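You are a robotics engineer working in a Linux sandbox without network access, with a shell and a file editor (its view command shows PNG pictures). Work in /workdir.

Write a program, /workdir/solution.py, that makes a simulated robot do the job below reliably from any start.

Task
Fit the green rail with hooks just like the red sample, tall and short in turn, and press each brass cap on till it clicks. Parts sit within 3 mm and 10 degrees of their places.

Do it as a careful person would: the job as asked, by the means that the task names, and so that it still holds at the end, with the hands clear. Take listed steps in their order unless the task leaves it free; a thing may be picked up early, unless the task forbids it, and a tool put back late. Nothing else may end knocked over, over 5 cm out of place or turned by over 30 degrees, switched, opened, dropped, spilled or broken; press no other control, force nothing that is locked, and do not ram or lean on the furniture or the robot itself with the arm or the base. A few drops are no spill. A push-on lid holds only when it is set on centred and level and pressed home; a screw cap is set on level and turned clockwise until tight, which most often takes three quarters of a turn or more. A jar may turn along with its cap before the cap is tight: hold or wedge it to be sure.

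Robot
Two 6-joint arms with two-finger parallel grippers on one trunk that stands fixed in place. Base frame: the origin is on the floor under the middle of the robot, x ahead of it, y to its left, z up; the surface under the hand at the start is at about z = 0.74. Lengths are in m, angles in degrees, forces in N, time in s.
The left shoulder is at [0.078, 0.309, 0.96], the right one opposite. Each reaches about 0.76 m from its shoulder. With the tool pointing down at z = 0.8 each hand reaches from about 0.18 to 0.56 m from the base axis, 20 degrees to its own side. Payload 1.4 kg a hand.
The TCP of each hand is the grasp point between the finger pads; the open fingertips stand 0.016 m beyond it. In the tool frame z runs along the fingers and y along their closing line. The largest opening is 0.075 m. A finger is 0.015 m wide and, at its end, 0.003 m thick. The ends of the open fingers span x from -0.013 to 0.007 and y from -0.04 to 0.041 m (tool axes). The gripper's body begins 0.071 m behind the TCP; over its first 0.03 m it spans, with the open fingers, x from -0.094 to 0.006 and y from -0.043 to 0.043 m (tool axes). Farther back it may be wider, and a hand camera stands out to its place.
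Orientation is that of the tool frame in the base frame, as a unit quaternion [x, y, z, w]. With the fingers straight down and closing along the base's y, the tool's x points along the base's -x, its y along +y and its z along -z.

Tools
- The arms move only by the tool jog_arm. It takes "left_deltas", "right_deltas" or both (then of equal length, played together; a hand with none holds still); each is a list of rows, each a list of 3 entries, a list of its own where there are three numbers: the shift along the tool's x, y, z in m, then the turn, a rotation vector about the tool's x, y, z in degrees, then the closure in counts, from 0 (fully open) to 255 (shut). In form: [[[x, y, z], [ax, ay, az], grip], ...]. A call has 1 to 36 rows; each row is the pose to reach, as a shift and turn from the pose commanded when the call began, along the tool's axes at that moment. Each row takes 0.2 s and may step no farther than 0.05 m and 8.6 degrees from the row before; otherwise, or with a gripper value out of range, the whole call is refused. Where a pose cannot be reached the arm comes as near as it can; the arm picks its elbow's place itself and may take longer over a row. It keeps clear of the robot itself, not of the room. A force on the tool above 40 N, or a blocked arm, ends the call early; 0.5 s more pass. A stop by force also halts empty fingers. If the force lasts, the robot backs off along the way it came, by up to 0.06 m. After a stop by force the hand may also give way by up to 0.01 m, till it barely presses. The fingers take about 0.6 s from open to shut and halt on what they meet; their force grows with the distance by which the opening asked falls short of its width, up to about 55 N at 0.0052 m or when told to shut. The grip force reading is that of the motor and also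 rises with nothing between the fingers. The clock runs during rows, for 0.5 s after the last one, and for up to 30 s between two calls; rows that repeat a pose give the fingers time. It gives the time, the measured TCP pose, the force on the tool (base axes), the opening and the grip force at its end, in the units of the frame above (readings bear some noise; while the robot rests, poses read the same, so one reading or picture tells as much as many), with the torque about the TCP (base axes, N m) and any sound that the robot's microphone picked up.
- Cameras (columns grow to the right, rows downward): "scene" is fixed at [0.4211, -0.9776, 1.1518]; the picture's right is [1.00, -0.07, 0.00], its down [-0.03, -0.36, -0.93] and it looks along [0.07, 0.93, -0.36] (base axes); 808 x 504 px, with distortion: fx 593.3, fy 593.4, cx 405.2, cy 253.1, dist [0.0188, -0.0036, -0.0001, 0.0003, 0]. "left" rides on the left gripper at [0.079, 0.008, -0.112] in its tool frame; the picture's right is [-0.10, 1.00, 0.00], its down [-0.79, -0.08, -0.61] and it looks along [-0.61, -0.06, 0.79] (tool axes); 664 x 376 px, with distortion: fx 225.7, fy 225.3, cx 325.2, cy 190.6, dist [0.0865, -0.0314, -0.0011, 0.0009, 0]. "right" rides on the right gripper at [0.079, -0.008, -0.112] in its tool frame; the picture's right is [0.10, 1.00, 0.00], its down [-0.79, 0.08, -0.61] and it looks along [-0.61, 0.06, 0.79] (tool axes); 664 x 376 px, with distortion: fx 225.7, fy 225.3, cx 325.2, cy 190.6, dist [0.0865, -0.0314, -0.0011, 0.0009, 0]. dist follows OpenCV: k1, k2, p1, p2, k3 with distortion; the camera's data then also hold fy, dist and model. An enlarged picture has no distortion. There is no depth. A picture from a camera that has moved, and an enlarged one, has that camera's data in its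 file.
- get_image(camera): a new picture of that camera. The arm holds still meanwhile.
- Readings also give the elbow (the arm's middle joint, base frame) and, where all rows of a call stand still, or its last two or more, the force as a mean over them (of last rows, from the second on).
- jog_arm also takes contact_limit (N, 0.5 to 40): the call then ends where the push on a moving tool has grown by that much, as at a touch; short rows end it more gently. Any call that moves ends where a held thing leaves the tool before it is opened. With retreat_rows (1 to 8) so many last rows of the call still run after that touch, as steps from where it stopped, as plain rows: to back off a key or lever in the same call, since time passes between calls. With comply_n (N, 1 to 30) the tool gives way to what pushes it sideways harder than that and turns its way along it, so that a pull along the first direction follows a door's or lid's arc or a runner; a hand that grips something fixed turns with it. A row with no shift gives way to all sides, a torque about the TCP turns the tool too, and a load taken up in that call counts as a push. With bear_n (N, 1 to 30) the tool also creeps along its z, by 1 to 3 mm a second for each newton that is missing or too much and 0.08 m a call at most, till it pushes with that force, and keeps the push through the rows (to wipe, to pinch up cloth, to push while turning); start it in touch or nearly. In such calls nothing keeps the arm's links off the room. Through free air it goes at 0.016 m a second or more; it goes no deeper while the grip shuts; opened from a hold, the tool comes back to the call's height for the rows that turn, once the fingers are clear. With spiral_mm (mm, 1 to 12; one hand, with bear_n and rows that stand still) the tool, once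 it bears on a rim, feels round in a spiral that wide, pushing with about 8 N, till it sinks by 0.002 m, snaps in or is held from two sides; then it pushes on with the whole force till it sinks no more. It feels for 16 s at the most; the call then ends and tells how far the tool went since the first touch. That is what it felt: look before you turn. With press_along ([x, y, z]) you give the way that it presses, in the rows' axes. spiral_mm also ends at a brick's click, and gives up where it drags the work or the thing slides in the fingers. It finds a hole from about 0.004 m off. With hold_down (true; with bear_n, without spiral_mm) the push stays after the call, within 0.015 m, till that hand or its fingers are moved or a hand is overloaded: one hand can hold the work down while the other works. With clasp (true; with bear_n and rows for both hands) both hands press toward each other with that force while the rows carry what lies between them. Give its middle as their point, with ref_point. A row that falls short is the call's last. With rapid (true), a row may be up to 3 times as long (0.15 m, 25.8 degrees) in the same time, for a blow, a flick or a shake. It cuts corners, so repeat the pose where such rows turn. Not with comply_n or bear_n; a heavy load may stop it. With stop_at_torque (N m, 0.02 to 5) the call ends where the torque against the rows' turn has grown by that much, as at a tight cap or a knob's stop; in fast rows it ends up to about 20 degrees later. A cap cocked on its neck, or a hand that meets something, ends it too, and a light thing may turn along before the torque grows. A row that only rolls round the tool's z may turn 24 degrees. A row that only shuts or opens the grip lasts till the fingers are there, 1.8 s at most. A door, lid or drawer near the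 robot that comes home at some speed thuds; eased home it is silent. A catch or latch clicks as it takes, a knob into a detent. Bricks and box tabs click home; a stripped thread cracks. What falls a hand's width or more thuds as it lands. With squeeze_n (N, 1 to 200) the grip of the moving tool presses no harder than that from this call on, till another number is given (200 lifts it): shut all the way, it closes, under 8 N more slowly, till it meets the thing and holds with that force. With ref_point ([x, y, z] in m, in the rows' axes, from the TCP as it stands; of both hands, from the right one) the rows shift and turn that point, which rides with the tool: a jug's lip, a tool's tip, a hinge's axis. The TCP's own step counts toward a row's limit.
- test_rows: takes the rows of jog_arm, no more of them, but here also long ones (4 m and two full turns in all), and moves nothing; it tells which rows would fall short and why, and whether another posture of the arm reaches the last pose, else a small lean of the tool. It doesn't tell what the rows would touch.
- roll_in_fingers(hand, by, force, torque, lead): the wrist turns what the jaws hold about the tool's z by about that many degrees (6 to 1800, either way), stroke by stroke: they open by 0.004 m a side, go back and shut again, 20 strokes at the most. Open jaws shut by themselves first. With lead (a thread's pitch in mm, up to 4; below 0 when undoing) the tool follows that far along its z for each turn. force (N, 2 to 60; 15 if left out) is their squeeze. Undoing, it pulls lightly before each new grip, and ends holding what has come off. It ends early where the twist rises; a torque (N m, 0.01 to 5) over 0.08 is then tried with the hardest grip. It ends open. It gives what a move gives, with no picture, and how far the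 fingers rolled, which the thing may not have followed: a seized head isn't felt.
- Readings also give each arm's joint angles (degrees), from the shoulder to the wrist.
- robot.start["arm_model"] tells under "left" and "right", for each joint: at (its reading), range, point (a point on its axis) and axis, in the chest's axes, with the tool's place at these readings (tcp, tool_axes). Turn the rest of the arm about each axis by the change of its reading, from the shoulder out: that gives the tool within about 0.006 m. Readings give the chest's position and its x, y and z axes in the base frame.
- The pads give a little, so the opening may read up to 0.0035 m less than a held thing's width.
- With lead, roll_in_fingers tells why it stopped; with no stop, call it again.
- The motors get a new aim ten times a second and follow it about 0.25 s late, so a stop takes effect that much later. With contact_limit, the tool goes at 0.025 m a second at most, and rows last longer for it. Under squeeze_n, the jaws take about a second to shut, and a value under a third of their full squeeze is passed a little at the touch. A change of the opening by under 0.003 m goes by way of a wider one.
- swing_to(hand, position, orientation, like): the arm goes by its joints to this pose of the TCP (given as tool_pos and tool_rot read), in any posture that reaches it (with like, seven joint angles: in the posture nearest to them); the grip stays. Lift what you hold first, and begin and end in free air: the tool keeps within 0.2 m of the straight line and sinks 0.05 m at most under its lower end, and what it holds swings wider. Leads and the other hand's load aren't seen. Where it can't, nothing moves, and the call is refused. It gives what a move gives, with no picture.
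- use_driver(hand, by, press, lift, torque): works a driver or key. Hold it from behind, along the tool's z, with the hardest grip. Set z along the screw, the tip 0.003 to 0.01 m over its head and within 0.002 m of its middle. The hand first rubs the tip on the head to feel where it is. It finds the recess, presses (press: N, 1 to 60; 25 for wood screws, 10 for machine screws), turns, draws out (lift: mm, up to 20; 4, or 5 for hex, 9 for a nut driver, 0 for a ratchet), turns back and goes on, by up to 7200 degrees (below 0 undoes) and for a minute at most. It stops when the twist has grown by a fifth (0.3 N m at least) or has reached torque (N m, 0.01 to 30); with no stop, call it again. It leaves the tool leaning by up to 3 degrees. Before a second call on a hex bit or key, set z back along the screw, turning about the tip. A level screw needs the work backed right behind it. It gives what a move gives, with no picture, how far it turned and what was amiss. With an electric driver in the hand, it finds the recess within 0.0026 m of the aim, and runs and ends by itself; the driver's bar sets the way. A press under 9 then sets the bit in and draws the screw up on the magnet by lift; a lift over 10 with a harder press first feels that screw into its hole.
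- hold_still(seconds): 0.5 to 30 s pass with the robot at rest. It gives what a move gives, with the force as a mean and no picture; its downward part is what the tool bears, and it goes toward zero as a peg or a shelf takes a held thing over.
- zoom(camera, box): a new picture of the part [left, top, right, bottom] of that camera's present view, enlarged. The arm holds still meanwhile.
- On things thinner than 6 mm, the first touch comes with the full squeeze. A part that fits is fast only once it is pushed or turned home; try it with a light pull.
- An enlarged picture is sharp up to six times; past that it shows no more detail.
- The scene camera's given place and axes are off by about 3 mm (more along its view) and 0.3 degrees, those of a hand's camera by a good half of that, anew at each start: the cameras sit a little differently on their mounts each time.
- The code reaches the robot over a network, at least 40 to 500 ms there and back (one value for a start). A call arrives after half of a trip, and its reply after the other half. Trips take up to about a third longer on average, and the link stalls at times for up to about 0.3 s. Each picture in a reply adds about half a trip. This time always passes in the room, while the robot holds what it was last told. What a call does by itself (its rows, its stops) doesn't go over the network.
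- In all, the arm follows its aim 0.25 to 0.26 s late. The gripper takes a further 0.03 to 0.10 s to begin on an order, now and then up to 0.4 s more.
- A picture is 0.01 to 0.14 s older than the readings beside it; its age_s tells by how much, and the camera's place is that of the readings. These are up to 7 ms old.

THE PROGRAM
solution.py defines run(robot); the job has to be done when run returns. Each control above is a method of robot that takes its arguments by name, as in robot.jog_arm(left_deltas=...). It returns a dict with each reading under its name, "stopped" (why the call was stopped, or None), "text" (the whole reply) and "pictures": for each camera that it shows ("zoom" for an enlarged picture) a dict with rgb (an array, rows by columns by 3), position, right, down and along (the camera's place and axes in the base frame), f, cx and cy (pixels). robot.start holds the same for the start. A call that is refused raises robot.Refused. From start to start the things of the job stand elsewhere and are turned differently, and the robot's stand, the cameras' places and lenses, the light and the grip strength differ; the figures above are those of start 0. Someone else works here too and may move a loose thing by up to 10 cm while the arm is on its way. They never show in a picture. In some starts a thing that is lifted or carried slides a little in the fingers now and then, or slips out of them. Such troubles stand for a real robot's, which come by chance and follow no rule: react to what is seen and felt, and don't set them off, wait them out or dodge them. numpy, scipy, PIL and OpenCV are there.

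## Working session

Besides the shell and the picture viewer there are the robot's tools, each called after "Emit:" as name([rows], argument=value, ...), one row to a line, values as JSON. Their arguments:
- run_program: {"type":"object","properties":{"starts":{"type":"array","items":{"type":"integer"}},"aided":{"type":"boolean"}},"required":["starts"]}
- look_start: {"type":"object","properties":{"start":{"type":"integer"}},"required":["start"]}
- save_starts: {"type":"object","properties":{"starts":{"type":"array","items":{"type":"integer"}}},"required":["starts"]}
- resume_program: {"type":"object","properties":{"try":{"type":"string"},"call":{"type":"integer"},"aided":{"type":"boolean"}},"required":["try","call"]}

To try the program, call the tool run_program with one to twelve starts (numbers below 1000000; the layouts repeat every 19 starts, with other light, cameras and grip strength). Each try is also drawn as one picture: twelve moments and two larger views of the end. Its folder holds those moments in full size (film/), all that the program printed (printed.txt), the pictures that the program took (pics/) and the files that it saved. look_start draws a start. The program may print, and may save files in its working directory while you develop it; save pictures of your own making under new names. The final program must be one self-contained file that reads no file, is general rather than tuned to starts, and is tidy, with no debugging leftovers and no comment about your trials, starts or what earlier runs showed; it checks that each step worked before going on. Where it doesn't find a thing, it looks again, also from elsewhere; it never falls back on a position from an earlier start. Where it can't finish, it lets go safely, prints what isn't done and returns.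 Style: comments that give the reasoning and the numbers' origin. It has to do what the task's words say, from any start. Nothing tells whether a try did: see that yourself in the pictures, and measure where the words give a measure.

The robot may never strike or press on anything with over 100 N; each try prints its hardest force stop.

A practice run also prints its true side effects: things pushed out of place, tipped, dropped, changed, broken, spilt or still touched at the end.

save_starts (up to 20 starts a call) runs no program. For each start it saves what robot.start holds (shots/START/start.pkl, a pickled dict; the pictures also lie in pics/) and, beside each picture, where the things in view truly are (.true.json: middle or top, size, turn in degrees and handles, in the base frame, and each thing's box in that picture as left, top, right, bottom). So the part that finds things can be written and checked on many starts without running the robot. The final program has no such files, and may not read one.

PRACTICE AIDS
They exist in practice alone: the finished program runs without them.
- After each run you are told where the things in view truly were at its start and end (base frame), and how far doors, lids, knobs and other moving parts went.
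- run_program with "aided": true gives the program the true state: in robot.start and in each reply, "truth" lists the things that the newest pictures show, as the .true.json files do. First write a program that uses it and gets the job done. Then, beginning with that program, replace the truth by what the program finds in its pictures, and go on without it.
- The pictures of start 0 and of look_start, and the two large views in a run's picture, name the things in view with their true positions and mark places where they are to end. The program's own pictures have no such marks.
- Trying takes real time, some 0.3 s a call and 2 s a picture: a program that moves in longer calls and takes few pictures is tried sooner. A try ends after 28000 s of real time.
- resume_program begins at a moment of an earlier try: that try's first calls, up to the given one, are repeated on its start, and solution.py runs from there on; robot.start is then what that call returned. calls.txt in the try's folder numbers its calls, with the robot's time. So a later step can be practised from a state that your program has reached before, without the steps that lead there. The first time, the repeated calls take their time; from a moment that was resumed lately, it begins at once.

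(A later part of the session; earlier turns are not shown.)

```bash
cd /workdir && cat src/07_job.py src/08_handling.py
```

```text
# ---------------------------------------------------------------- looking around

SIGHT = np.array([-np.sin(17 * DEG), 0, np.cos(17 * DEG)])    # middle of the view that the fingers leave free
PATTERN = (TALL, SHORT, TALL, SHORT, TALL)                    # as on the red sample


def bearing(arm, point):
    return np.arctan2(*(point - arm.linkage.base)[1::-1])


def viewpoints(arm, point, distance, headings, leans=(15, 5, 25, -5, 35, 45, 55), sides=(0,)):
    """Reachable poses from which the arm's camera has a point in its free view. Angles in degrees,
    the headings counted from the way that the arm stretches toward the point."""
    turns = np.array([rot(Z * bearing(arm, point)) @ rot(-Y * lean * DEG) @ rot(X * side * DEG)
                      @ pointing_down(heading * DEG) for heading, lean, side in product(headings, leans, sides)])
    tools = pose(point - turns @ (arm.mount[:3, 3] + SIGHT * distance), turns)
    corners = apply(tools, hand_corners(MAX_OPENING))
    floor = np.where(corners[..., 0] < STAND_X + 0.03, STAND_Z + 0.03, CLEAR_Z)
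    return tools[(arm.linkage.room(tools) > 14 * DEG) & (corners[..., 2] > floor).all(1)]


class Workplace:
    """Both arms, the table, and the ways of finding out what is where."""

    def __init__(self, robot):
        self.robot = robot
        self.arms = [Arm(robot, "left"), Arm(robot, "right")]
        self.rail = self.table = self.busy = None
        self.seats = []                      # the five hooks and then the five caps, as they belong

    @property
    def bare_studs(self):
        return [index for index in range(5) if self.seats[index] not in self.table.fitted]

    def other(self, arm):
        return self.arms[arm is self.arms[0]]

    def park(self, arm):
        """Fold the arm away on its own side."""
        heading = arm.sign * 35 * DEG
        place = arm.linkage.base * [1, 1, 0] + rot(Z * heading) @ [0.26, 0, 0.97]
        arm.set_opening(MAX_OPENING)
        arm.travel(pose(place, pointing_down(heading)), 0.9)

    def use(self, arm):
        """Only one arm is over the table at a time."""
        if self.busy not in (None, arm):
            self.park(self.busy)
        self.busy = arm
        arm.set_opening(MAX_OPENING)

    def prepare(self):
        for arm in self.arms:
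            self.park(arm)
        self.locate_rail()
        for arm in self.arms:
            self.calibrate(arm)
            # The narrow rail leaves heights away from it in doubt by up to a centimetre; touch settles them.
            for x, y in ((0.34, 0.3), (0.62, 0.3), (0.56, 0.03)):
                self.feel_ground(arm, np.array([x, arm.sign * y, BOARD_Z]))
            for part in self.table.loose:
                part.pictures = [picture for picture in part.pictures if picture.mount is not arm.mount]
            self.survey(arm, (0.35, 0.5, 0.65), (0.12, 0.38), 0)

    def locate_rail(self):
        """Roughly: the calibration then counts every place from this pose of the rail."""
        shot = self.robot.start["pictures"]["scene"]
        rail = find_rail(Picture(shot, camera_pose(shot), np.ones(3, np.float32), 1.0))
        for y, arm in product((0.05, 0.25), self.arms):
            if rail is None:
                point = np.array([0.47, arm.sign * y, RAIL_Z])
                self.use(arm)
                arm.travel(viewpoints(arm, point, 0.38, [arm.sign * 25])[0])
                rail = find_rail(arm.look(point, 1.1))
        if rail is None:
            raise Failed("the green rail is not to be seen")
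        self.rail, self.table = rail, Table(rail)
        self.seats = [seat(rail, shape, index % 5) for index, shape in enumerate(PATTERN + (CAP,) * 5)]

    def calibrate(self, arm):
        """Look at the rail from postures that differ as much as possible."""
        self.use(arm)
        middle = apply(self.rail, [0, arm.sign * 0.06, RAIL_Z])
        firsts = viewpoints(arm, middle, 0.36, [(rotvec(self.rail)[2] - bearing(arm, middle)) / DEG], (15, 25, 35, 45))
        for tool in firsts:
            arm.travel(tool)
            offset = arm.measure_mount()
            log("mount", arm.side, None if offset is None else offset * 1000)
            if offset is not None:
                arm.mount = shifted(arm.mount, offset)
                break
        arm.gains = white_balance(arm.look(middle, 3).shot["rgb"])
        views = [(firsts[0], middle)]
        choices = [(tool, point) for point in apply(self.rail, STUDS) for distance in (0.24, 0.31)
                   for tool in viewpoints(arm, point, distance, range(-90, 91, 45), range(-10, 41, 10), (-25, 0, 25))]
        postures = arm.linkage.angles(np.array([tool for tool, _ in views + choices])) * [2, 1, 1, 1, 2, 0.7]
        gaps = np.linalg.norm(postures[1:] - postures[0], axis=1)
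        for _ in range(8):
            views.append(choices[gaps.argmax()])
            gaps = np.minimum(gaps, np.linalg.norm(postures[1:] - postures[1 + gaps.argmax()], axis=1))
        pictures = []
        for tool, point in views:
            arm.travel(tool)
            pictures.append(arm.look(point, 1.5 if pictures else 1.2))
            arm.calibration.learn(pictures[-1], self.rail, self.bare_studs, (40, 40, 25, 12, 6, 3, 2, 2))
        # Early views were matched from far off. Start afresh with each picture already nearly in place.
        rough = arm.calibration.errors
        arm.calibration.forget()
        good = 0
        for picture in pictures:
            arm.calibration.travelled(0.3)
            good += arm.calibration.learn(picture, self.rail, self.bare_studs, (6, 3, 2, 2), rough)
        log("calibrated", good, abs(arm.calibration.errors / arm.calibration.SPREAD).max())
        if good < 5:
            raise Failed(f"the {arm.side} arm could not be calibrated on the rail")

    def feel_ground(self, arm, near):
        """Touch a free spot lightly with the fingertips."""
        self.view(near, 0.28, [0], 1.9, arm)
        spot = free_spots(self.table, None, near[None, :2])[0]
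        tools = [pose(spot - turn[:, 2] * TIP_Z, turn)
                 for turn in (pointing_down(bearing(arm, spot), lean * DEG) for lean in (10, 20, 30, 40))]
        tools = [tool for tool in tools if arm.linkage.room(tool) > 22 * DEG]
        if not tools or np.linalg.norm(spot - near) > 0.12:
            return
        arm.set_opening(CAP.width)
        arm.travel(shifted(tools[0], Z * 14 * MM))
        if arm.lower(26 * MM, 4, 2 * MM):
            corners = hand_corners(arm.opening)
            # Under that push the joints bend by half a millimetre, which their motors do not read.
            arm.calibration.touched(arm.read, corners[apply(arm.tool, corners)[:, 2].argmin()], spot[2] - 0.5 * MM)
        arm.rise()

    def aim(self, point, distance, headings, arm=None):
        """Turn a camera on a point from the first heading that can be reached. Returns its arm, or None."""
        arm = arm or self.arms[int(point[1] < 0)]
        tools = viewpoints(arm, point, distance, headings)
        if not len(tools):
            return None
        self.use(arm)
        arm.travel(tools[0])
        return arm

    def view(self, point, distance, headings, times, arm=None):
        """Look at a point and note what is there."""
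        arm = self.aim(point, distance, headings, arm)
        if arm:
            self.table.observe(arm.look(point, times))

    def survey(self, arm, xs, ys, heading):
        for row, y in enumerate(ys):
            for x in xs[::-1 if row % 2 else 1]:
                point = np.array([x, arm.sign * y, BOARD_Z])
                self.view(point, 0.3, [heading - bearing(arm, point) / DEG, 0], 1.9, arm)

    def inspect(self, place):
        """Look at the part near a place from one side after another, till its pose is beyond doubt."""
        for heading in (-35, 35, 0, -75, 75):
            self.view(place, 0.235, [heading], 3.2)
            near = [part for part in self.table.loose if np.linalg.norm(part.centre - place) < 0.03]
            if all(part.sure for part in near):
                break

    def missing(self):
        """How many parts are nowhere on the list."""
        shapes = [part.shape for part in self.table.obstacles()]
        return sum(max([seat.shape for seat in self.seats].count(shape) - shapes.count(shape), 0) for shape in RESTS)

    def take_stock(self, near=None, rounds=2):
        """Make sure of all doubtful parts and search for missing ones: near a place, then ever wider."""
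        looks = [(near + shift * 0.1, 0) for shift in ([] if near is None else [0 * X, X, -X])]
        if rounds > 0:
            grid = [np.array([x, y, BOARD_Z]) for y in (-0.38, -0.12, 0.12, 0.38) for x in (0.33, 0.48, 0.63)]
            grid.sort(key=lambda point: 0 if near is None else (point[1] * near[1] < 0) + np.linalg.norm(point - near))
            looks += [(point, 30) for point in grid]
        if rounds > 1:
            looks += [(np.array([x, y, BOARD_Z]), -30) for y in np.arange(-0.7, 0.71, 0.2) for x in (0.27, 0.42, 0.57, 0.72, 0.8)]
        inspected = []
        for point, heading in [(None, 0)] + looks:
            if point is not None:
                self.view(point, 0.3, [heading, 0], 2.0)
            for part in sorted(self.table.loose, key=lambda part: -part.centre[1] * self.busy.sign):
                doubtful = [now for now in self.table.loose if np.linalg.norm(now.centre - part.centre) < 0.02 and not now.sure]
                if doubtful and all(np.linalg.norm(part.centre - place) > 0.02 for place in inspected):
                    inspected.append(part.centre)
                    self.inspect(part.centre)
            if not self.missing():
                break


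# ---------------------------------------------------------------- handling

SLACKS = (13 * MM, 7 * MM)                   # how much wider than a part the fingers open: usually, and in a crowd
TOUCH, PRESS = 3, 24                         # N; a cap clicks at about 10 and slides in the fingers at about 28
ATTEMPTS = 14                                # moves for one seat, with detours and mishaps, before it is given up

# How far a pose may be off before a fit; for a held part in the tool's axes, where it slides in x and z.
AS_PLANNED = np.r_[np.full(3, 1.5 * MM), np.full(3, 2 * DEG)]
AS_GRIPPED = np.r_[np.full(3, 0.6 * MM), np.full(3, 1 * DEG)]
AFTER_SLIDE = np.r_[np.array([6, 2, 6]) * MM, np.array([8, 15, 8]) * DEG]
IN_OTHER_HAND = np.r_[np.full(3, 4 * MM), np.full(3, DEG)]
ON_STUD = np.r_[np.array([3, 3, 0.7]) * MM, np.full(3, 6 * DEG)]
WIDE = (10, 8, 6, 4, 3, 2, 1.5, 1, 1)


def followed(old, new):
    """The new pose of a part; for a cap, without any spin round its axis since the old one."""
    if old.shape is not CAP:
        return new
    return pose(new[:3, 3], rot(np.cross(old.pose[:3, 2], new[:3, 2])) @ old.pose[:3, :3])


def sighted(picture, part, spread, reaches=WIDE[3:], axes=np.eye(3)):
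    """A part that is about where it is thought to be, as a picture shows it."""
    seen = Part(part.shape, followed(part, refine(part.shape, picture, part.pose, spread, reaches, axes)), part.rest)
    seen.match = part.shape.match(picture, seen.pose)
    log("   sighted", picture, part, seen.pose, seen.match)
    return seen


def merged(picture, part, seen):
    """The pose as seen, but at the mean of both distances: its size tells that no better than was known."""
    sight = unit(part.centre - picture.camera[:3, 3])
    return shifted(seen.pose, sight * dot(part.centre - seen.centre, sight) / 2)


class Job(Workplace):
    upset = False                            # whether a mishap has yet to be cleared up

    def run(self):
        self.prepare()
        self.take_stock()
        attempts = dict.fromkeys(self.seats, 0)
        while True:
            # The hooks go on in their order along the rail, and then a cap on each.
            todo = [goal for goal in self.seats if goal not in self.table.fitted and attempts[goal] < ATTEMPTS
                    and (goal.shape is not CAP or self.hook_under(goal) in self.table.fitted)]
            if not todo:
                return
            attempts[todo[0]] += 1
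            try:
                if self.upset:
                    self.recover()
                    attempts[todo[0]] -= 1
                elif not self.advance(todo[0]):
                    attempts[todo[0]] += 4
            except (Failed, self.robot.Refused) as trouble:
                log("TROUBLE", trouble)
                print(f"Trying again: {trouble}.")
                self.table.mishaps.append(self.busy.tool)
                self.upset = True

    def hook_under(self, cap):
        return self.seats[self.seats.index(cap) - 5]

    def advance(self, goal):
        """Make one move toward filling a seat. False if there is none to make."""
        move = self.next_move(goal)
        if move is None:
            log("NOMOVE", self.seats.index(goal))
            for part in self.table.loose:
                part.sure = False
            self.take_stock(goal.centre)
            return False
        log("MOVE", self.seats.index(goal), move.arm.side, move.part.shape.name, move.part.rest, move.part.centre * 1000, "w", round(move.width * 1000), "lean", round(np.arccos(-move.tool[2, 2]) / DEG), "->", move.result and move.result.rest, move.result and move.result.centre * 1000)
        self.pick(move)
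        if move.result is goal:
            self.fit(move.arm, goal, move.opening)
        else:
            arm = move.arm if move.result else self.hand_over(move.arm)
            self.take_stock(self.set_down(arm, move.result))
        return True

    def next_move(self, goal):
        """Share the parts out among the seats so that few need a detour, and plan for this seat's part."""
        parts = [part for part in self.table.loose if part.shape is goal.shape]
        seats = [other for other in self.seats if other.shape is goal.shape and other not in self.table.fitted]
        if not parts:
            return None
        takes, gives = (np.array([Stop(self.arms, part).costs.min(1).ravel() for part in group])
                        for group in (parts, seats))
        costs = np.minimum((takes[:, None] + gives).min(2), MOVE_COST)
        costs += 10 * cdist([part.centre for part in parts], [other.centre for other in seats]) ** 2
        costs[linear_sum_assignment(costs)] = 0
        parts = [parts[row] for row in costs[:, seats.index(goal)].argsort()]
        # If none of them can go, something is in the way: put that aside.
        blockers = [other for other in self.table.loose
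                    if any(0 < np.linalg.norm(other.centre - part.centre) < 0.07 for part in parts + [goal])]
        on_seat = [other for other in blockers if cdist(other.points, goal.points).min() < 4 * MM]
        wishes = [(part, goal) for part in parts if on_seat in ([], [part])]
        for (part, target), slack in product(wishes + [(other, None) for other in on_seat + blockers], SLACKS):
            if part.shape is CAP and part.pose[2, 2] < 0.3:
                move = plan_turning(self.arms, self.table, part, slack)
            else:
                move = plan(self.arms, self.table, part, target, slack)
            if move:
                return move
        return None

    def pick(self, move):
        """Take a part, after checking that it still lies as planned."""
        arm, old = move.arm, move.part
        self.use(arm)
        arm.travel(arm.raised(move.tool))
        self.table.observe(arm.look(old.centre, 3.0))
        part = min([part for part in self.table.loose if part.shape is old.shape],
                   key=lambda part: np.linalg.norm(part.centre - old.centre), default=None)
        if not part or np.linalg.norm(part.centre - old.centre) > 8 * MM or part.pose[:3, 2] @ old.pose[:3, 2] < 0.96:
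            raise Failed(f"the {old.shape.name} is not as it was")
        part.pose = followed(old, part.pose)
        grip = inv(old.pose) @ move.tool
        if arm.linkage.room(part.pose @ grip) < 3 * DEG or apart(old.pose, part.pose)[1] > 15 * DEG:
            raise Failed(f"the {old.shape.name} has been turned")
        if least_gap((part.pose @ grip)[None], move.opening, self.table.obstacles(part))[0] < 0.2 * MM:
            raise Failed("something is in the way of the fingers")
        arm.open_to(move.opening)
        over = arm.raised(part.pose @ grip, part.points[:, 2].max() + 5 * MM)
        arm.move(over)
        picture = arm.look(part.centre, 3.2)
        seen = sighted(picture, part, AS_PLANNED)
        if seen.match < STILL_THERE:
            raise Failed(f"the {part.shape.name} has been moved")
        seen.pose = merged(picture, part, seen)
        # A cap's round outline tells little of its tilt, so that is kept.
        frame = shifted(part.pose, seen.centre - part.centre) if part.shape is CAP else seen.pose
        tool = frame @ grip
        arm.settle(shifted(tool, Z * (over - tool)[2, 3]), 1.2 * MM)
        arm.move(tool, 0.008)
        arm.settle(tool)
        self.table.loose.remove(part)
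        arm.take(part.shape, frame, move.width, tool)
        arm.rise()
        arm.check_grip()

    @staticmethod
    def check_held(arm):
        """Measure how the part lies in the fingers. False if it has slid, or if that is unclear."""
        arm.check_grip()
        part = arm.carried
        picture = arm.look(part.centre, 3.2)
        firm = sighted(picture, part, AS_GRIPPED, WIDE[5:], arm.tool[:3, :3])
        slid = sighted(picture, part, AFTER_SLIDE, WIDE, arm.tool[:3, :3])
        moved = slid.match > max(firm.match + 0.07, 0.55) and np.linalg.norm(slid.points - part.points, axis=1).max() > 3 * MM
        arm.held.pose = inv(arm.tool) @ (slid.pose if moved else merged(picture, part, firm))
        log("   SLID" if moved else "   firm" if firm.match > STILL_THERE else "   UNCLEAR")
        return not moved and firm.match > STILL_THERE

    def hand_over(self, giver):
        """Pass an upside-down cap to the other hand, which takes it from the dome's side. Returns that arm."""
        taker = self.other(giver)
        tool, grip = plan_handover(giver, taker)
        giver.travel(tool)
        self.check_held(giver)
        cap = giver.carried
        taker.set_opening(CAP.width + 18 * MM)
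        taker.travel(cap.pose @ grip @ pose(-Z * 0.07), 0.85)
        for distance in (25 * MM, 0):
            cap = sighted(taker.look(cap.centre, 3.2), cap, IN_OTHER_HAND, WIDE)
            if cap.match < CAP.least_match:
                raise Failed("the cap is not to be seen in the other hand")
            taker.move(cap.pose @ grip @ pose(-Z * distance), 0.008)
        taker.settle(cap.pose @ grip)
        taker.take(CAP, cap.pose, CAP.width, cap.pose @ grip)
        self.busy = taker
        self.withdraw(giver)
        self.check_held(taker)
        return taker

    def withdraw(self, arm):
        """Take an arm out of the way; from the other hand's cap it first backs off along its fingers."""
        if apart(arm.tool, self.other(arm).tool)[0] < 0.1:
            arm.held = None
            arm.open_to(CAP.width + 18 * MM)
            arm.move(arm.tool @ pose(-Z * 0.06), 0.01)
        self.park(arm)

    def set_down(self, arm, wish=None):
        """Set the held part down as wished or, if it has slid too far for that, on any free spot. Returns the place."""
        for attempt in range(4):
            wish, tool = plan_set_down(arm, self.table, wish)
            if attempt and apart(arm.tool, arm.raised(tool))[0] < 0.03:
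                break
            arm.travel(arm.raised(tool))
            self.check_held(arm)
        arm.move(shifted(tool, Z * 13 * MM))
        arm.lower(26 * MM, TOUCH, blind=6 * MM)
        arm.let_go(wish.shape.width + SLACKS[0])
        self.table.loose.append(wish)
        self.table.observe(arm.look(wish.centre, 3.0))
        return wish.centre

    def fit(self, arm, goal, opening):
        """Put the held part on its stud, and check that it is home."""
        arm.travel(arm.raised(release_pose(arm, self.table, goal, opening)))
        picture = arm.look(goal.centre, 2.0)
        arm.calibration.learn(picture, self.rail, self.bare_studs, (4, 3, 2, 2))
        if not self.check_held(arm):
            raise Failed(f"the {goal.shape.name} has slid in the fingers")
        tool = release_pose(arm, self.table, goal, opening)
        if goal.shape is CAP:
            hook = self.hook_under(goal)
            if picture.shows(hook.points).mean() > 0.5 and sighted(picture, hook, AS_PLANNED).match < 0.25:
                raise Failed("the hook has left its stud")
            self.press_on(arm, tool)
            arm.let_go(opening)
        else:
            self.line_up(arm, tool)
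            arm.lower(17 * MM, TOUCH, blind=STUD_Z - GROOVE_Z)
            arm.let_go(opening)
            if not (self.is_seated(arm, goal) or self.recheck(goal)):
                raise Failed(f"the {goal.shape.name} is not seated")
        self.table.fitted.append(goal)

    @staticmethod
    def line_up(arm, tool):
        """Come to rest with a hook 4 mm over the stud's tip, a cap 6; from there on only the height changes."""
        over = shifted(tool, Z * (STUD_Z - GROOVE_Z + 4 * MM))
        arm.move(over)
        arm.resync()
        arm.settle(over, 0.6 * MM)
        log("   over", (arm.tool - over)[:3, 3] * 1000, arm.look(arm.carried.centre, 3.2), arm.carried)

    def press_on(self, arm, tool):
        """Lower the held cap onto its stud and press till it clicks."""
        # Its distance from the camera is what is known worst. So if it lands on the stud's tip,
        # which is 6.6 mm over its seat, try that way to and fro by about the hole's catch.
        away = unit((tool[:3, :3] @ SIGHT) * [1, 1, 0])
        clicks = arm.clicks
        for last, offset in enumerate((0, -2.5 * MM, 2.5 * MM, 0), -3):
            self.line_up(arm, shifted(tool, away * offset))
            arm.lower(17 * MM, TOUCH, 1.5 * MM, blind=3 * MM)
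            if last == 0 or arm.clicks > clicks or (arm.tool - tool)[2, 3] < 4.5 * MM:
                break
            log("   HIGH", (arm.tool - tool)[2, 3] * 1000)
        if arm.clicks == clicks:
            arm.lower(14 * MM, PRESS, 2 * MM)
        if arm.clicks == clicks:
            raise Failed("the cap did not click")
        arm.lower(2 * MM, PRESS, 2 * MM)

    @staticmethod
    def is_seated(arm, hook):
        seen = sighted(arm.look(hook.centre, 3.2), hook, ON_STUD)
        # The task allows 3 mm and 10 degrees; a wire that rests on the groove's edge tilts a hook by 7.
        in_place = np.linalg.norm(seen.centre - hook.centre) < 2.6 * MM and apart(seen.pose, hook.pose)[1] < 5 * DEG
        return in_place and seen.match > hook.shape.least_match

    def recheck(self, hook):
        """Whether a hook is seen to be seated from any of three sides."""
        arms = (self.aim(hook.centre, 0.235, [heading]) for heading in (-40, 40, 0))
        return any(arm and self.is_seated(arm, hook) for arm in arms)

    def empty_hands(self):
        """Set down what is still held, and lift the hands clear."""
        arm = self.busy
        self.withdraw(self.other(arm))
        if arm.held:
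            arm.rise()
            self.set_down(arm)
        else:
            arm.let_go(arm.opening + 8 * MM)

    def recover(self):
        """After a mishap: empty hands, and a fresh look at all that it may have upset."""
        place = apply(self.table.mishaps[-1], Z * TIP_Z) * [1, 1, 0] + Z * BOARD_Z
        self.empty_hands()
        for hook, cap in zip(self.seats, self.seats[5:]):
            loose = hook in self.table.fitted and cap not in self.table.fitted
            if loose and np.linalg.norm(hook.centre - place) < 0.07 and not self.recheck(hook):
                self.table.fitted.remove(hook)
        self.view(place, 0.26, [0], 2.2, self.busy)
        self.take_stock(place)
        self.upset = False

    def finish(self):
        """Leave the hands empty and clear, and tell what is not done."""
        for _ in range(3):
            try:
                if self.busy:
                    self.empty_hands()
                    self.park(self.busy)
                break
            except (Failed, self.robot.Refused) as trouble:
                print(f"While clearing the hands: {trouble}.")
        if not self.seats:
            print("Not done: no part is fitted.")
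        for index, goal in enumerate(self.seats):
            if goal not in self.table.fitted:
                print(f"Not done: the {goal.shape.name} on stud {index % 5 + 1} from the right.")


def run(robot):
    job = Job(robot)
    try:
        job.run()
    except (Failed, robot.Refused) as trouble:
        print(f"Stopped: {trouble}.")
    job.finish()
```

```bash
cd /workdir && cat src/05_finding.py exp/debug.py ed.py
```

```text
# ---------------------------------------------------------------- finding things

# The ways in which a part can rest on a flat surface, as turns from the way it stands on the rail.
HOOK_RESTS = {"upright": np.eye(3), "back": rot(-Y * 90 * DEG), "left side": rot(X * 90 * DEG),
              "right side": rot(-X * 90 * DEG)}
RESTS = {CAP: {"upright": np.eye(3), "rim": rot(Y * 90 * DEG), "dome": rot(Y * 180 * DEG)},
         TALL: {**HOOK_RESTS, "ends": rot(Y * 122 * DEG)}, SHORT: {**HOOK_RESTS, "ends": rot(Y * 139 * DEG)}}

# How far a pose may be off before a fit (x, y, z, then the turns about them).
RESTING = np.r_[10 * MM, 10 * MM, 4 * MM, 0.7 * DEG, 0.7 * DEG, 20 * DEG]
LEANING = np.r_[10 * MM, 10 * MM, 4 * MM, np.full(3, 20 * DEG)]
SEEN_BEFORE = np.r_[np.full(3, 2 * MM), np.full(3, 0.7 * DEG)]
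STILL_THERE = 0.4                            # least match of a part at its known pose, even in deep shade
CLOSE = 2.4 / MM                             # pixels per metre from which a view counts as close


def find_rail(picture):
    """The rail's pose from the green patch of its size, or None."""
    outlines, _ = cv2.findContours((picture.green > 0.22).astype(np.uint8), cv2.RETR_LIST, cv2.CHAIN_APPROX_NONE)
    for outline in sorted(outlines, key=cv2.contourArea, reverse=True)[:12]:
        plan = picture.at_height(outline[:, 0], RAIL_Z - 2 * MM)[:, :2].astype(np.float32)
        middle, (a, b), angle = cv2.minAreaRect(plan)
        if 0.365 < max(a, b) < 0.45 and 0.045 < min(a, b) < 0.08 and cv2.contourArea(plan) > 0.65 * a * b:
            heading = (angle + (90 if a > b else 0) + 90) % 180 - 90
            return pose([*middle, 0], rot(Z * heading * DEG))
    return None


class Part:
    def __init__(self, shape, frame, rest, pictures=()):
        self.shape, self.pose, self.pictures = shape, frame, list(pictures)
        self.rest = rest                     # a key of RESTS, "leaning", "held" or "fitted"
        self.match = 0.0                     # how well its shape fitted the newest of its pictures

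    @property
    def centre(self):
        return apply(self.pose, self.shape.centre)

    @property
    def points(self):
        return apply(self.pose, self.shape.points)

    @cached_property
    def sure(self):
        """Whether close views bear its pose out: one for a part that stands upright, else two."""
        close = [picture for picture in self.pictures if picture.project(self.centre)[1] > CLOSE]
        matches = [self.shape.match(picture, refine(self.shape, picture, self.pose, SEEN_BEFORE)) for picture in close]
        return sum(match > self.shape.good_match for match in matches) >= (1 if self.rest == "upright" else 2)

    def gap(self, rail):
        """How far it floats over the ground."""
        return (self.points[:, 2] - self.shape.radius - ground(rail, self.points, -1.5 * MM)).min()

    def has_prop(self, rail, others):
        """Whether a step or another part is near enough to lean on."""
        step = ground(rail, self.points, 6 * MM).max() > ground(rail, self.points, -6 * MM).min()
        on_rail = ground(rail, self.centre) == RAIL_Z
        return step or on_rail or any(cdist(self.points, other.points).min() < 6 * MM for other in others)


def set_on(picture, shape, turns, pixel, level):
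    """Poses with the given turns that touch a level surface and have their middle at a pixel."""
    lowest = ((shape.points - shape.centre) @ np.swapaxes(turns, -1, -2))[..., 2].min(-1) - shape.radius
    return pose(picture.at_height(pixel, level - lowest) - turns @ shape.centre, turns)


def levels_at(picture, rail, pixel):
    """The surfaces that a thing at a pixel may stand on: more than one near the board's edge."""
    near = picture.at_height(pixel, BOARD_Z + 5 * MM) + np.array([0 * X, X, -X, Y, -Y]) * 0.02
    return [level for level in np.unique(ground(rail, near)) if level not in (FRAME_Z, STAND_Z)] or [TABLE_Z]


def hook_guesses(picture, rail, steel, box, leaning):
    """The likeliest few poses of a hook within a box of the steel map, by trying them all coarsely."""
    pixel = box[:2] + box[2:] / 2
    scale = picture.project(picture.at_height(pixel, BOARD_Z + 0.01))[1]
    wide = cv2.GaussianBlur(np.sqrt(steel), (0, 0), 1.3 * MM * scale)
    span = np.maximum(box[2:] / 2 - 18 * MM * scale, 0) + 12 * MM * scale
    shifts = np.array(list(product(*(np.arange(-s, s, max(2 * MM * scale, s / (7 if leaning else 12))) for s in span))))
    pixel = np.average(np.argwhere(steel)[:, ::-1], axis=0, weights=steel[steel > 0])
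    levels, guesses, random = levels_at(picture, rail, pixel), [], np.random.default_rng(0)

    def scores(shape, turns, shifts):
        """For each turn (last axis) and shift: how much more wire lies on steel than off it."""
        pixels = picture.project(apply(set_on(picture, shape, turns, pixel, levels[0]), shape.points[::3]))[0]
        spots = (pixels[..., 0] + 1j * pixels[..., 1]).astype(np.complex64)
        # Points that fall together in the picture share one vote.
        votes = 1 / (abs(spots[:, None] - spots[:, :, None]) < 2.4 * MM * scale).sum(2)
        return np.array([dot(picture.sample(wide, pixels + shift[..., None, :]) - 0.22, votes) for shift in shifts])

    for shape in (TALL, SHORT):
        if leaning:
            groups = {"leaning": Rotation.random(2000, random_state=0).as_matrix()}
        else:
            groups = {name: rot(np.outer(np.arange(0, 360, 8) * DEG, Z)) @ turn for name, turn in RESTS[shape].items()}
        for rest, turns in groups.items():
            table = scores(shape, turns, shifts)
            best = np.argsort(-table.max(0))[:120 if leaning else 1]
            turns, places, values = turns[best], shifts[table.argmax(0)[best]], table.max(0)[best]
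            # So few turns in space lie some 15 degrees apart, so each of the best climbs on by small trials.
            for size in np.geomspace(1, 0.2, 150 if leaning else 0):
                new_turns = rot(random.normal(0, 10 * DEG * size, (len(best), 3))) @ turns
                new_places = places + random.normal(0, 2.5 * MM * scale * size, places.shape)
                new_values = scores(shape, new_turns, [new_places])[0]
                up = new_values > values
                turns[up], places[up], values[up] = new_turns[up], new_places[up], new_values[up]
            guesses += [(values[i], shape, rest, turns[i], pixel + places[i]) for i in np.argsort(-values)[:8]]
    guesses.sort(key=lambda guess: -guess[0])
    return [(shape, rest, set_on(picture, shape, turn, at, level))
            for _, shape, rest, turn, at in guesses[:12 if leaning else 4] for level in levels]


def cap_guesses(picture, rail, pixel, leaning):
    headings = rot(np.outer(np.arange(0, 360, 60) * DEG, Z))
    if leaning:
        turns = [("leaning", heading @ rot(Y * tilt * DEG)) for heading in headings for tilt in (40, 140)]
    else:
        turns = [(rest, RESTS[CAP][rest]) for rest in ("upright", "dome")]
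        turns += [("rim", heading @ RESTS[CAP]["rim"]) for heading in headings]
    return [(CAP, rest, set_on(picture, CAP, turn, pixel, level))
            for rest, turn in turns for level in levels_at(picture, rail, pixel)]


def hole_evidence(picture, frame):
    """-0.5 to 0.5: whether a cap's hole shows its sharp rim where this pose has it; 0 if it faces away."""
    if unit(frame[:3, 3] - picture.camera[:3, 3]) @ frame[:3, 2] < 0.3:
        return 0.0
    points = apply(frame, CAP.circle * (CAP.hole_radius - 0.5 * MM))
    normals = picture.normals(points, np.cross(Z, CAP.circle) @ frame[:3, :3].T)
    count = int(0.9 * MM * picture.scale) + 2
    light = picture.profiles(picture.light, points, normals, np.arange(-count, count + 1) / picture.scale)
    sharpness = np.median(abs(np.diff(light, 2, axis=1)).max(1))
    return np.clip((sharpness - 0.03) / 0.05, 0, 1) - 0.5


def evidence(picture, shape, frame, free):
    """How well a pose explains a picture, about 1 at best. free: the pixels that no other part takes."""
    if shape is CAP:
        return shape.match(picture, frame) + 0.4 * hole_evidence(picture, frame)
    scale = picture.project(apply(frame, shape.centre))[1]
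    steel = picture.steel[shape.cover(picture, frame, 0.0) & free & (picture.clear > 0)]
    # A short hook shows about 280 square millimetres of wire.
    return (np.sqrt(steel) - 0.4).sum() / scale ** 2 / (0.6 * 280 * MM ** 2)


def best_fit(guesses, pictures, free, rail, others):
    """Fit the guesses to the newest picture (the first); earlier ones help to choose among the best."""
    fits = []
    for shape, rest, frame in guesses:
        frame = refine(shape, pictures[0], frame, LEANING if rest == "leaning" else RESTING, (5, 4, 3, 2, 1.5, 1, 1))
        part = Part(shape, frame, rest, pictures)
        # Parts neither float nor sink, most stand upright, and none leans on nothing.
        doubt = max(abs(part.gap(rail)) - 4 * MM, 0) / (40 * MM) + {"upright": 0, "leaning": 0.07, "rim": 0.1}.get(rest, 0.03)
        doubt += 0.25 * (rest == "leaning" and not part.has_prop(rail, others))
        fits.append([evidence(pictures[0], shape, frame, free), doubt, part])
    fits = sorted(fits, key=lambda fit: fit[1] - fit[0])[:6]
    for fit in fits:
        part = fit[2]
        # Its size in one picture gives the distance less well than the ground on which it lies.
        sight = part.centre - pictures[0].camera[:3, 3]
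        part.match = part.shape.match(pictures[0], part.pose)
        part.pose = shifted(part.pose, -sight * np.clip(part.gap(rail), -8 * MM, 8 * MM) / sight[2])
        earlier = [evidence(old, part.shape, refine(part.shape, old, part.pose, SEEN_BEFORE), True) for old in pictures[1:]]
        fit[0] = np.average([fit[0]] + earlier, weights=[picture.project(part.centre)[1] ** 2 for picture in pictures])
    score, doubt, part = max(fits, key=lambda fit: fit[0] - fit[1])
    return score - doubt, part


class Table:
    """What is known of the parts: those still loose, and those on the rail."""

    def __init__(self, rail):
        self.rail, self.loose, self.fitted = rail, [], []
        self.mishaps = []                    # the hand's pose wherever a step went wrong

    def obstacles(self, but=None):
        return [part for part in self.loose + self.fitted if part is not but]

    def in_play(self, place):
        """Whether a loose part may be there: on the table, and not at the sample."""
        return place[0] > STAND_X and abs(place[1]) < 0.85 and apply(inv(self.rail), place)[0] < SAMPLE_X

    def observe(self, picture):
        """Bring the list of loose parts up to date for all that a picture shows well."""
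        free = np.ones(picture.clear.shape, bool)
        for part in self.fitted:
            if picture.shows(part.points).any():
                free &= ~part.shape.cover(picture, part.pose, 2.5 * MM)
        studs = np.ones(free.shape, np.uint8)
        for pixel, scale in zip(*picture.project(apply(self.rail, STUDS - Z * 2 * MM))):
            cv2.circle(studs, (int(pixel[0]), int(pixel[1])), int(5 * MM * scale), 0, -1)
        found = self.find_caps(picture, free)
        found += self.find_hooks(picture, free & (studs > 0))
        for old in list(self.loose):
            again = any((new.shape is CAP) == (old.shape is CAP) and np.linalg.norm(new.centre - old.centre) < 0.015
                        for new in found)
            if again or (self.well_seen(picture, old.points, 0.97) and not self.trace_of(picture, old)):
                self.loose.remove(old)
        self.loose += found

    @staticmethod
    def well_seen(picture, points, share):
        """In view, from no flatter than 17 degrees, and with the wire over two pixels wide."""
        sight = points.mean(0) - picture.camera[:3, 3]
        sharp = picture.f / np.linalg.norm(sight) > 0.9 / MM
        return sharp and unit(sight)[2] < -0.3 and picture.shows(points).mean() >= share

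    @staticmethod
    def trace_of(picture, part):
        """Whether its metal, or brass that hides it, is still where it was."""
        layer = picture.brass if part.shape is CAP else np.maximum(picture.steel, picture.brass)
        return layer[part.shape.cover(picture, part.pose, MM)].mean() > (0.45 if part.shape is CAP else 0.3)

    def identify(self, picture, free, place, is_cap, guesses):
        """The part that best explains a patch. guesses(leaning) gives the poses to start from."""
        known = [part for part in self.loose if (part.shape is CAP) == is_cap
                 and np.linalg.norm(np.cross(part.centre - place, unit(place - picture.camera[:3, 3]))) < 0.02]
        known.sort(key=lambda part: np.linalg.norm(part.centre - place))
        starts = [(part.shape, part.rest, part.pose) for part in known] + guesses(False)
        others = self.obstacles(known[0] if known else None)
        # If it has moved, the earlier pictures mislead: then the new one must do alone.
        for earlier in [part.pictures[:2] for part in known[:1] if part.pictures] + [[]]:
            score, part = best_fit(starts, [picture] + earlier, free, self.rail, others)
            if part.match < 0.9 or part.rest != "upright" or part.has_prop(self.rail, others):
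                other = best_fit(guesses(True), [picture] + earlier, free, self.rail, others)
                part = other[1] if other[0] > score else part
            if part.match > part.shape.least_match:
                return part
        return None

    def find_caps(self, picture, free):
        mask = ((picture.brass > 0.45) & free & (picture.clear > 0)).astype(np.uint8)
        cv2.drawContours(mask, cv2.findContours(mask, cv2.RETR_EXTERNAL, cv2.CHAIN_APPROX_NONE)[0], -1, 1, -1)
        found = []
        for _ in range(12):
            depth = cv2.distanceTransform(np.pad(mask, 1), cv2.DIST_L2, 5)[1:-1, 1:-1]
            _, radius, _, pixel = cv2.minMaxLoc(depth)
            if radius < 4:
                break
            place = picture.at_height(pixel, BOARD_Z + 4 * MM)
            cv2.circle(mask, pixel, int(radius * 1.2), 0, -1)
            # The thickest place of a cap's patch is 7 to 11 mm from its edge, less if a highlight cuts in.
            if radius < 4.5 * MM * picture.project(place)[1] or not self.in_play(place):
                continue
            if not self.well_seen(picture, place + CAP.points - CAP.centre, 0.8):
                continue
            part = self.identify(picture, free, place, True, lambda leaning: cap_guesses(picture, self.rail, pixel, leaning))
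            if part and all(np.linalg.norm(part.centre - other.centre) > 12 * MM for other in found):
                found.append(part)
                cover = CAP.cover(picture, part.pose, 0.7 * MM)
                mask[cover], free[cover] = 0, False
        return found

    def find_hooks(self, picture, free):
        found, left = [], free.copy()
        gap = np.ones((int(5 * MM * picture.scale) + 1,) * 2, np.uint8)     # joins a hook's pieces
        for _ in range(10):
            steel = picture.steel * left
            strong = cv2.medianBlur(((steel > 0.6) & (picture.colour < 0.3)).astype(np.uint8), 3)
            count, labels, boxes, middles = cv2.connectedComponentsWithStats(cv2.dilate(strong, gap))
            places = picture.at_height(np.nan_to_num(middles), BOARD_Z + 6 * MM)
            areas = np.bincount(labels[strong > 0], minlength=count) / picture.project(places)[1] ** 2
            areas *= [self.in_play(place) and self.well_seen(picture, place[None], 0.0) for place in places]
            best = areas.argmax()
            if areas[best] < 50 * MM ** 2:
                break
            patch = cv2.dilate((labels == best).astype(np.uint8), gap, iterations=14) * steel
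            part = self.identify(picture, free, places[best], False,
                                 lambda leaning: hook_guesses(picture, self.rail, patch, boxes[best, :4], leaning))
            cover = part.shape.cover(picture, part.pose, 1.2 * MM) if part else None
            if part and self.well_seen(picture, part.points, 0.8) and evidence(picture, part.shape, part.pose, free) > 0.3:
                found.append(part)
                free, left = free & ~cover, left & ~cover
            else:
                left &= labels != best
        return found



import pickle,time,traceback
np.set_printoptions(linewidth=200,suppress=True,precision=1)
_f=open('dbg.txt','w'); _S=dict(n=0,t=0,pics=[],truth=None,k=0,job=None,rail=None)
def _tr(p,part,frame):
    s=part.shape; mid=apply(frame,(s.points.max(0)+s.points.min(0))/2)
    if _S['rail'] is None: return ''
    M=_S['job'].rail@inv(_S['rail']); c=[(apply(M,o['centre'])-mid,o) for o in p.truth or [] if o['name'][:4]==s.name[:4] or (s is CAP and 'cap' in o['name'])]
    if not c: return 'truth none'
    d,o=min(c,key=lambda c:np.linalg.norm(c[0])); yaw=(o['yaw']+90+(rotvec(M)[2]-np.arctan2(frame[1,0],frame[0,0]))/DEG+180)%360-180
    return f"ERR {d*1000} tilt {o['tilt']}/{np.arccos(np.clip(frame[2,2],-1,1))/DEG:.0f}"+('' if s is CAP else f' yaw {yaw:.0f}')
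def log(*a):
    if a[0]=='   sighted':
        _,p,part,frame,m=a; p.info['draw'].append((part.shape.name,frame)); p.info['prior']=(part.shape.name,part.pose,part.rest)
        a=(f'   sighted pic{p.k}',part.rest,(apply(frame,part.shape.centre)-part.centre)*1000,rotvec(frame@inv(part.pose))/DEG,f'{m:.2f}',_tr(p,part,frame))
    if a[0]=='   over': a[2].info['draw'].append((a[3].shape.name,a[3].pose)); a=(f'   over pic{a[2].k}',a[1],_tr(a[2],a[3],a[3].pose))
    print(re.sub(r'(?<=\S) +',' ',' '.join(map(str,(f"[{_S['n']} {_S['t']:.0f}s]",)+a))).replace('[ ','['),file=_f,flush=True)
class Spy:
    def __init__(s,r): s.r=r; s.start=r.start; s.Refused=r.Refused; s.note(r.start)
    def note(s,r):
        for o in r.get('truth') or []:
            if o['name']=='green rail': _S['rail']=pose([*o['centre'][:2],0],rot(Z*(o['yaw']+90)*DEG))
    def __getattr__(s,name):
        def f(**k):
            r=getattr(s.r,name)(**k); _S['n']+=1; _S['t']=r.get('time_s',_S['t'])
            if name in('zoom','get_image'): _S['k']+=1; _S['truth']=r.get('truth'); s.note(r)
            odd=[l for l in r['text'].split('\n') if (name=='jog_arm' or 'heard' in l) and not l.startswith(('time_s','left_','right_','chest','left joints allow','right joints allow','stops so far'))]
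            if odd or r['stopped']: log('  !!',r['stopped'],[o for o in odd if not r['stopped'] or r['stopped'] not in o])
            return r
        return f
_look=Arm.look
def _look2(s,*a,**k):
    p=_look(s,*a,**k); p.k=_S['k']; p.truth=_S['truth']; p.info=dict(k=p.k,n=_S['n'],side=s.side,gains=s.gains,opening=s.opening,truth=p.truth,scale=p.scale,read=p.read,mount=p.mount,draw=[],camera=p.camera); _S['pics'].append(p.info); return p
Arm.look=_look2
_obs=Table.observe
def _obs2(s,p,*a,**k):
    p.info['before']=[(q.shape.name,q.pose,q.rest,[x.k for x in q.pictures]) for q in s.loose]; p.info['fitted']=[(q.shape.name,q.pose) for q in s.fitted]; p.info['rail']=s.rail
    t=time.process_time(); r=_obs(s,p,*a,**k); new=[q for q in s.loose if q.pictures and q.pictures[0] is p]
    p.info['draw']+=[(q.shape.name,q.pose) for q in new]
    log(f'  pic{p.k} {time.process_time()-t:.1f}s',len(s.loose),'|',' ; '.join(f"{q.shape.name[:5]} {q.rest} {(q.centre*1000).round().astype(int)} {q.match:.2f}" for q in new)); return r
Table.observe=_obs2
_init=Job.__init__
def _init2(s,r): _init(s,r); _S['job']=s
Job.__init__=_init2
def _save(): pickle.dump(_S['pics'],open('pics.pkl','wb')); log('cpu',time.process_time())
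_run=run
def run(robot):
    try: _run(Spy(robot))
    except Exception: log(traceback.format_exc()); raise
    finally: _save()
def rep(f,a,b,n=1):
    import glob
    f=glob.glob('/workdir/src/'+f+'*')[0]; s=open(f).read(); assert s.count(a)>=1,('missing',f,a); assert n==0 or s.count(a)==n,('many',s.count(a),a); open(f,'w').write(s.replace(a,b))
def between(f,a,b,new):
    import glob
    f=glob.glob('/workdir/src/'+f+'*')[0]; s=open(f).read(); assert s.count(a)==1,(s.count(a),a); i=s.index(a); j=s.index(b,i+len(a)) if b else len(s); open(f,'w').write(s[:i]+new+s[j:])
```

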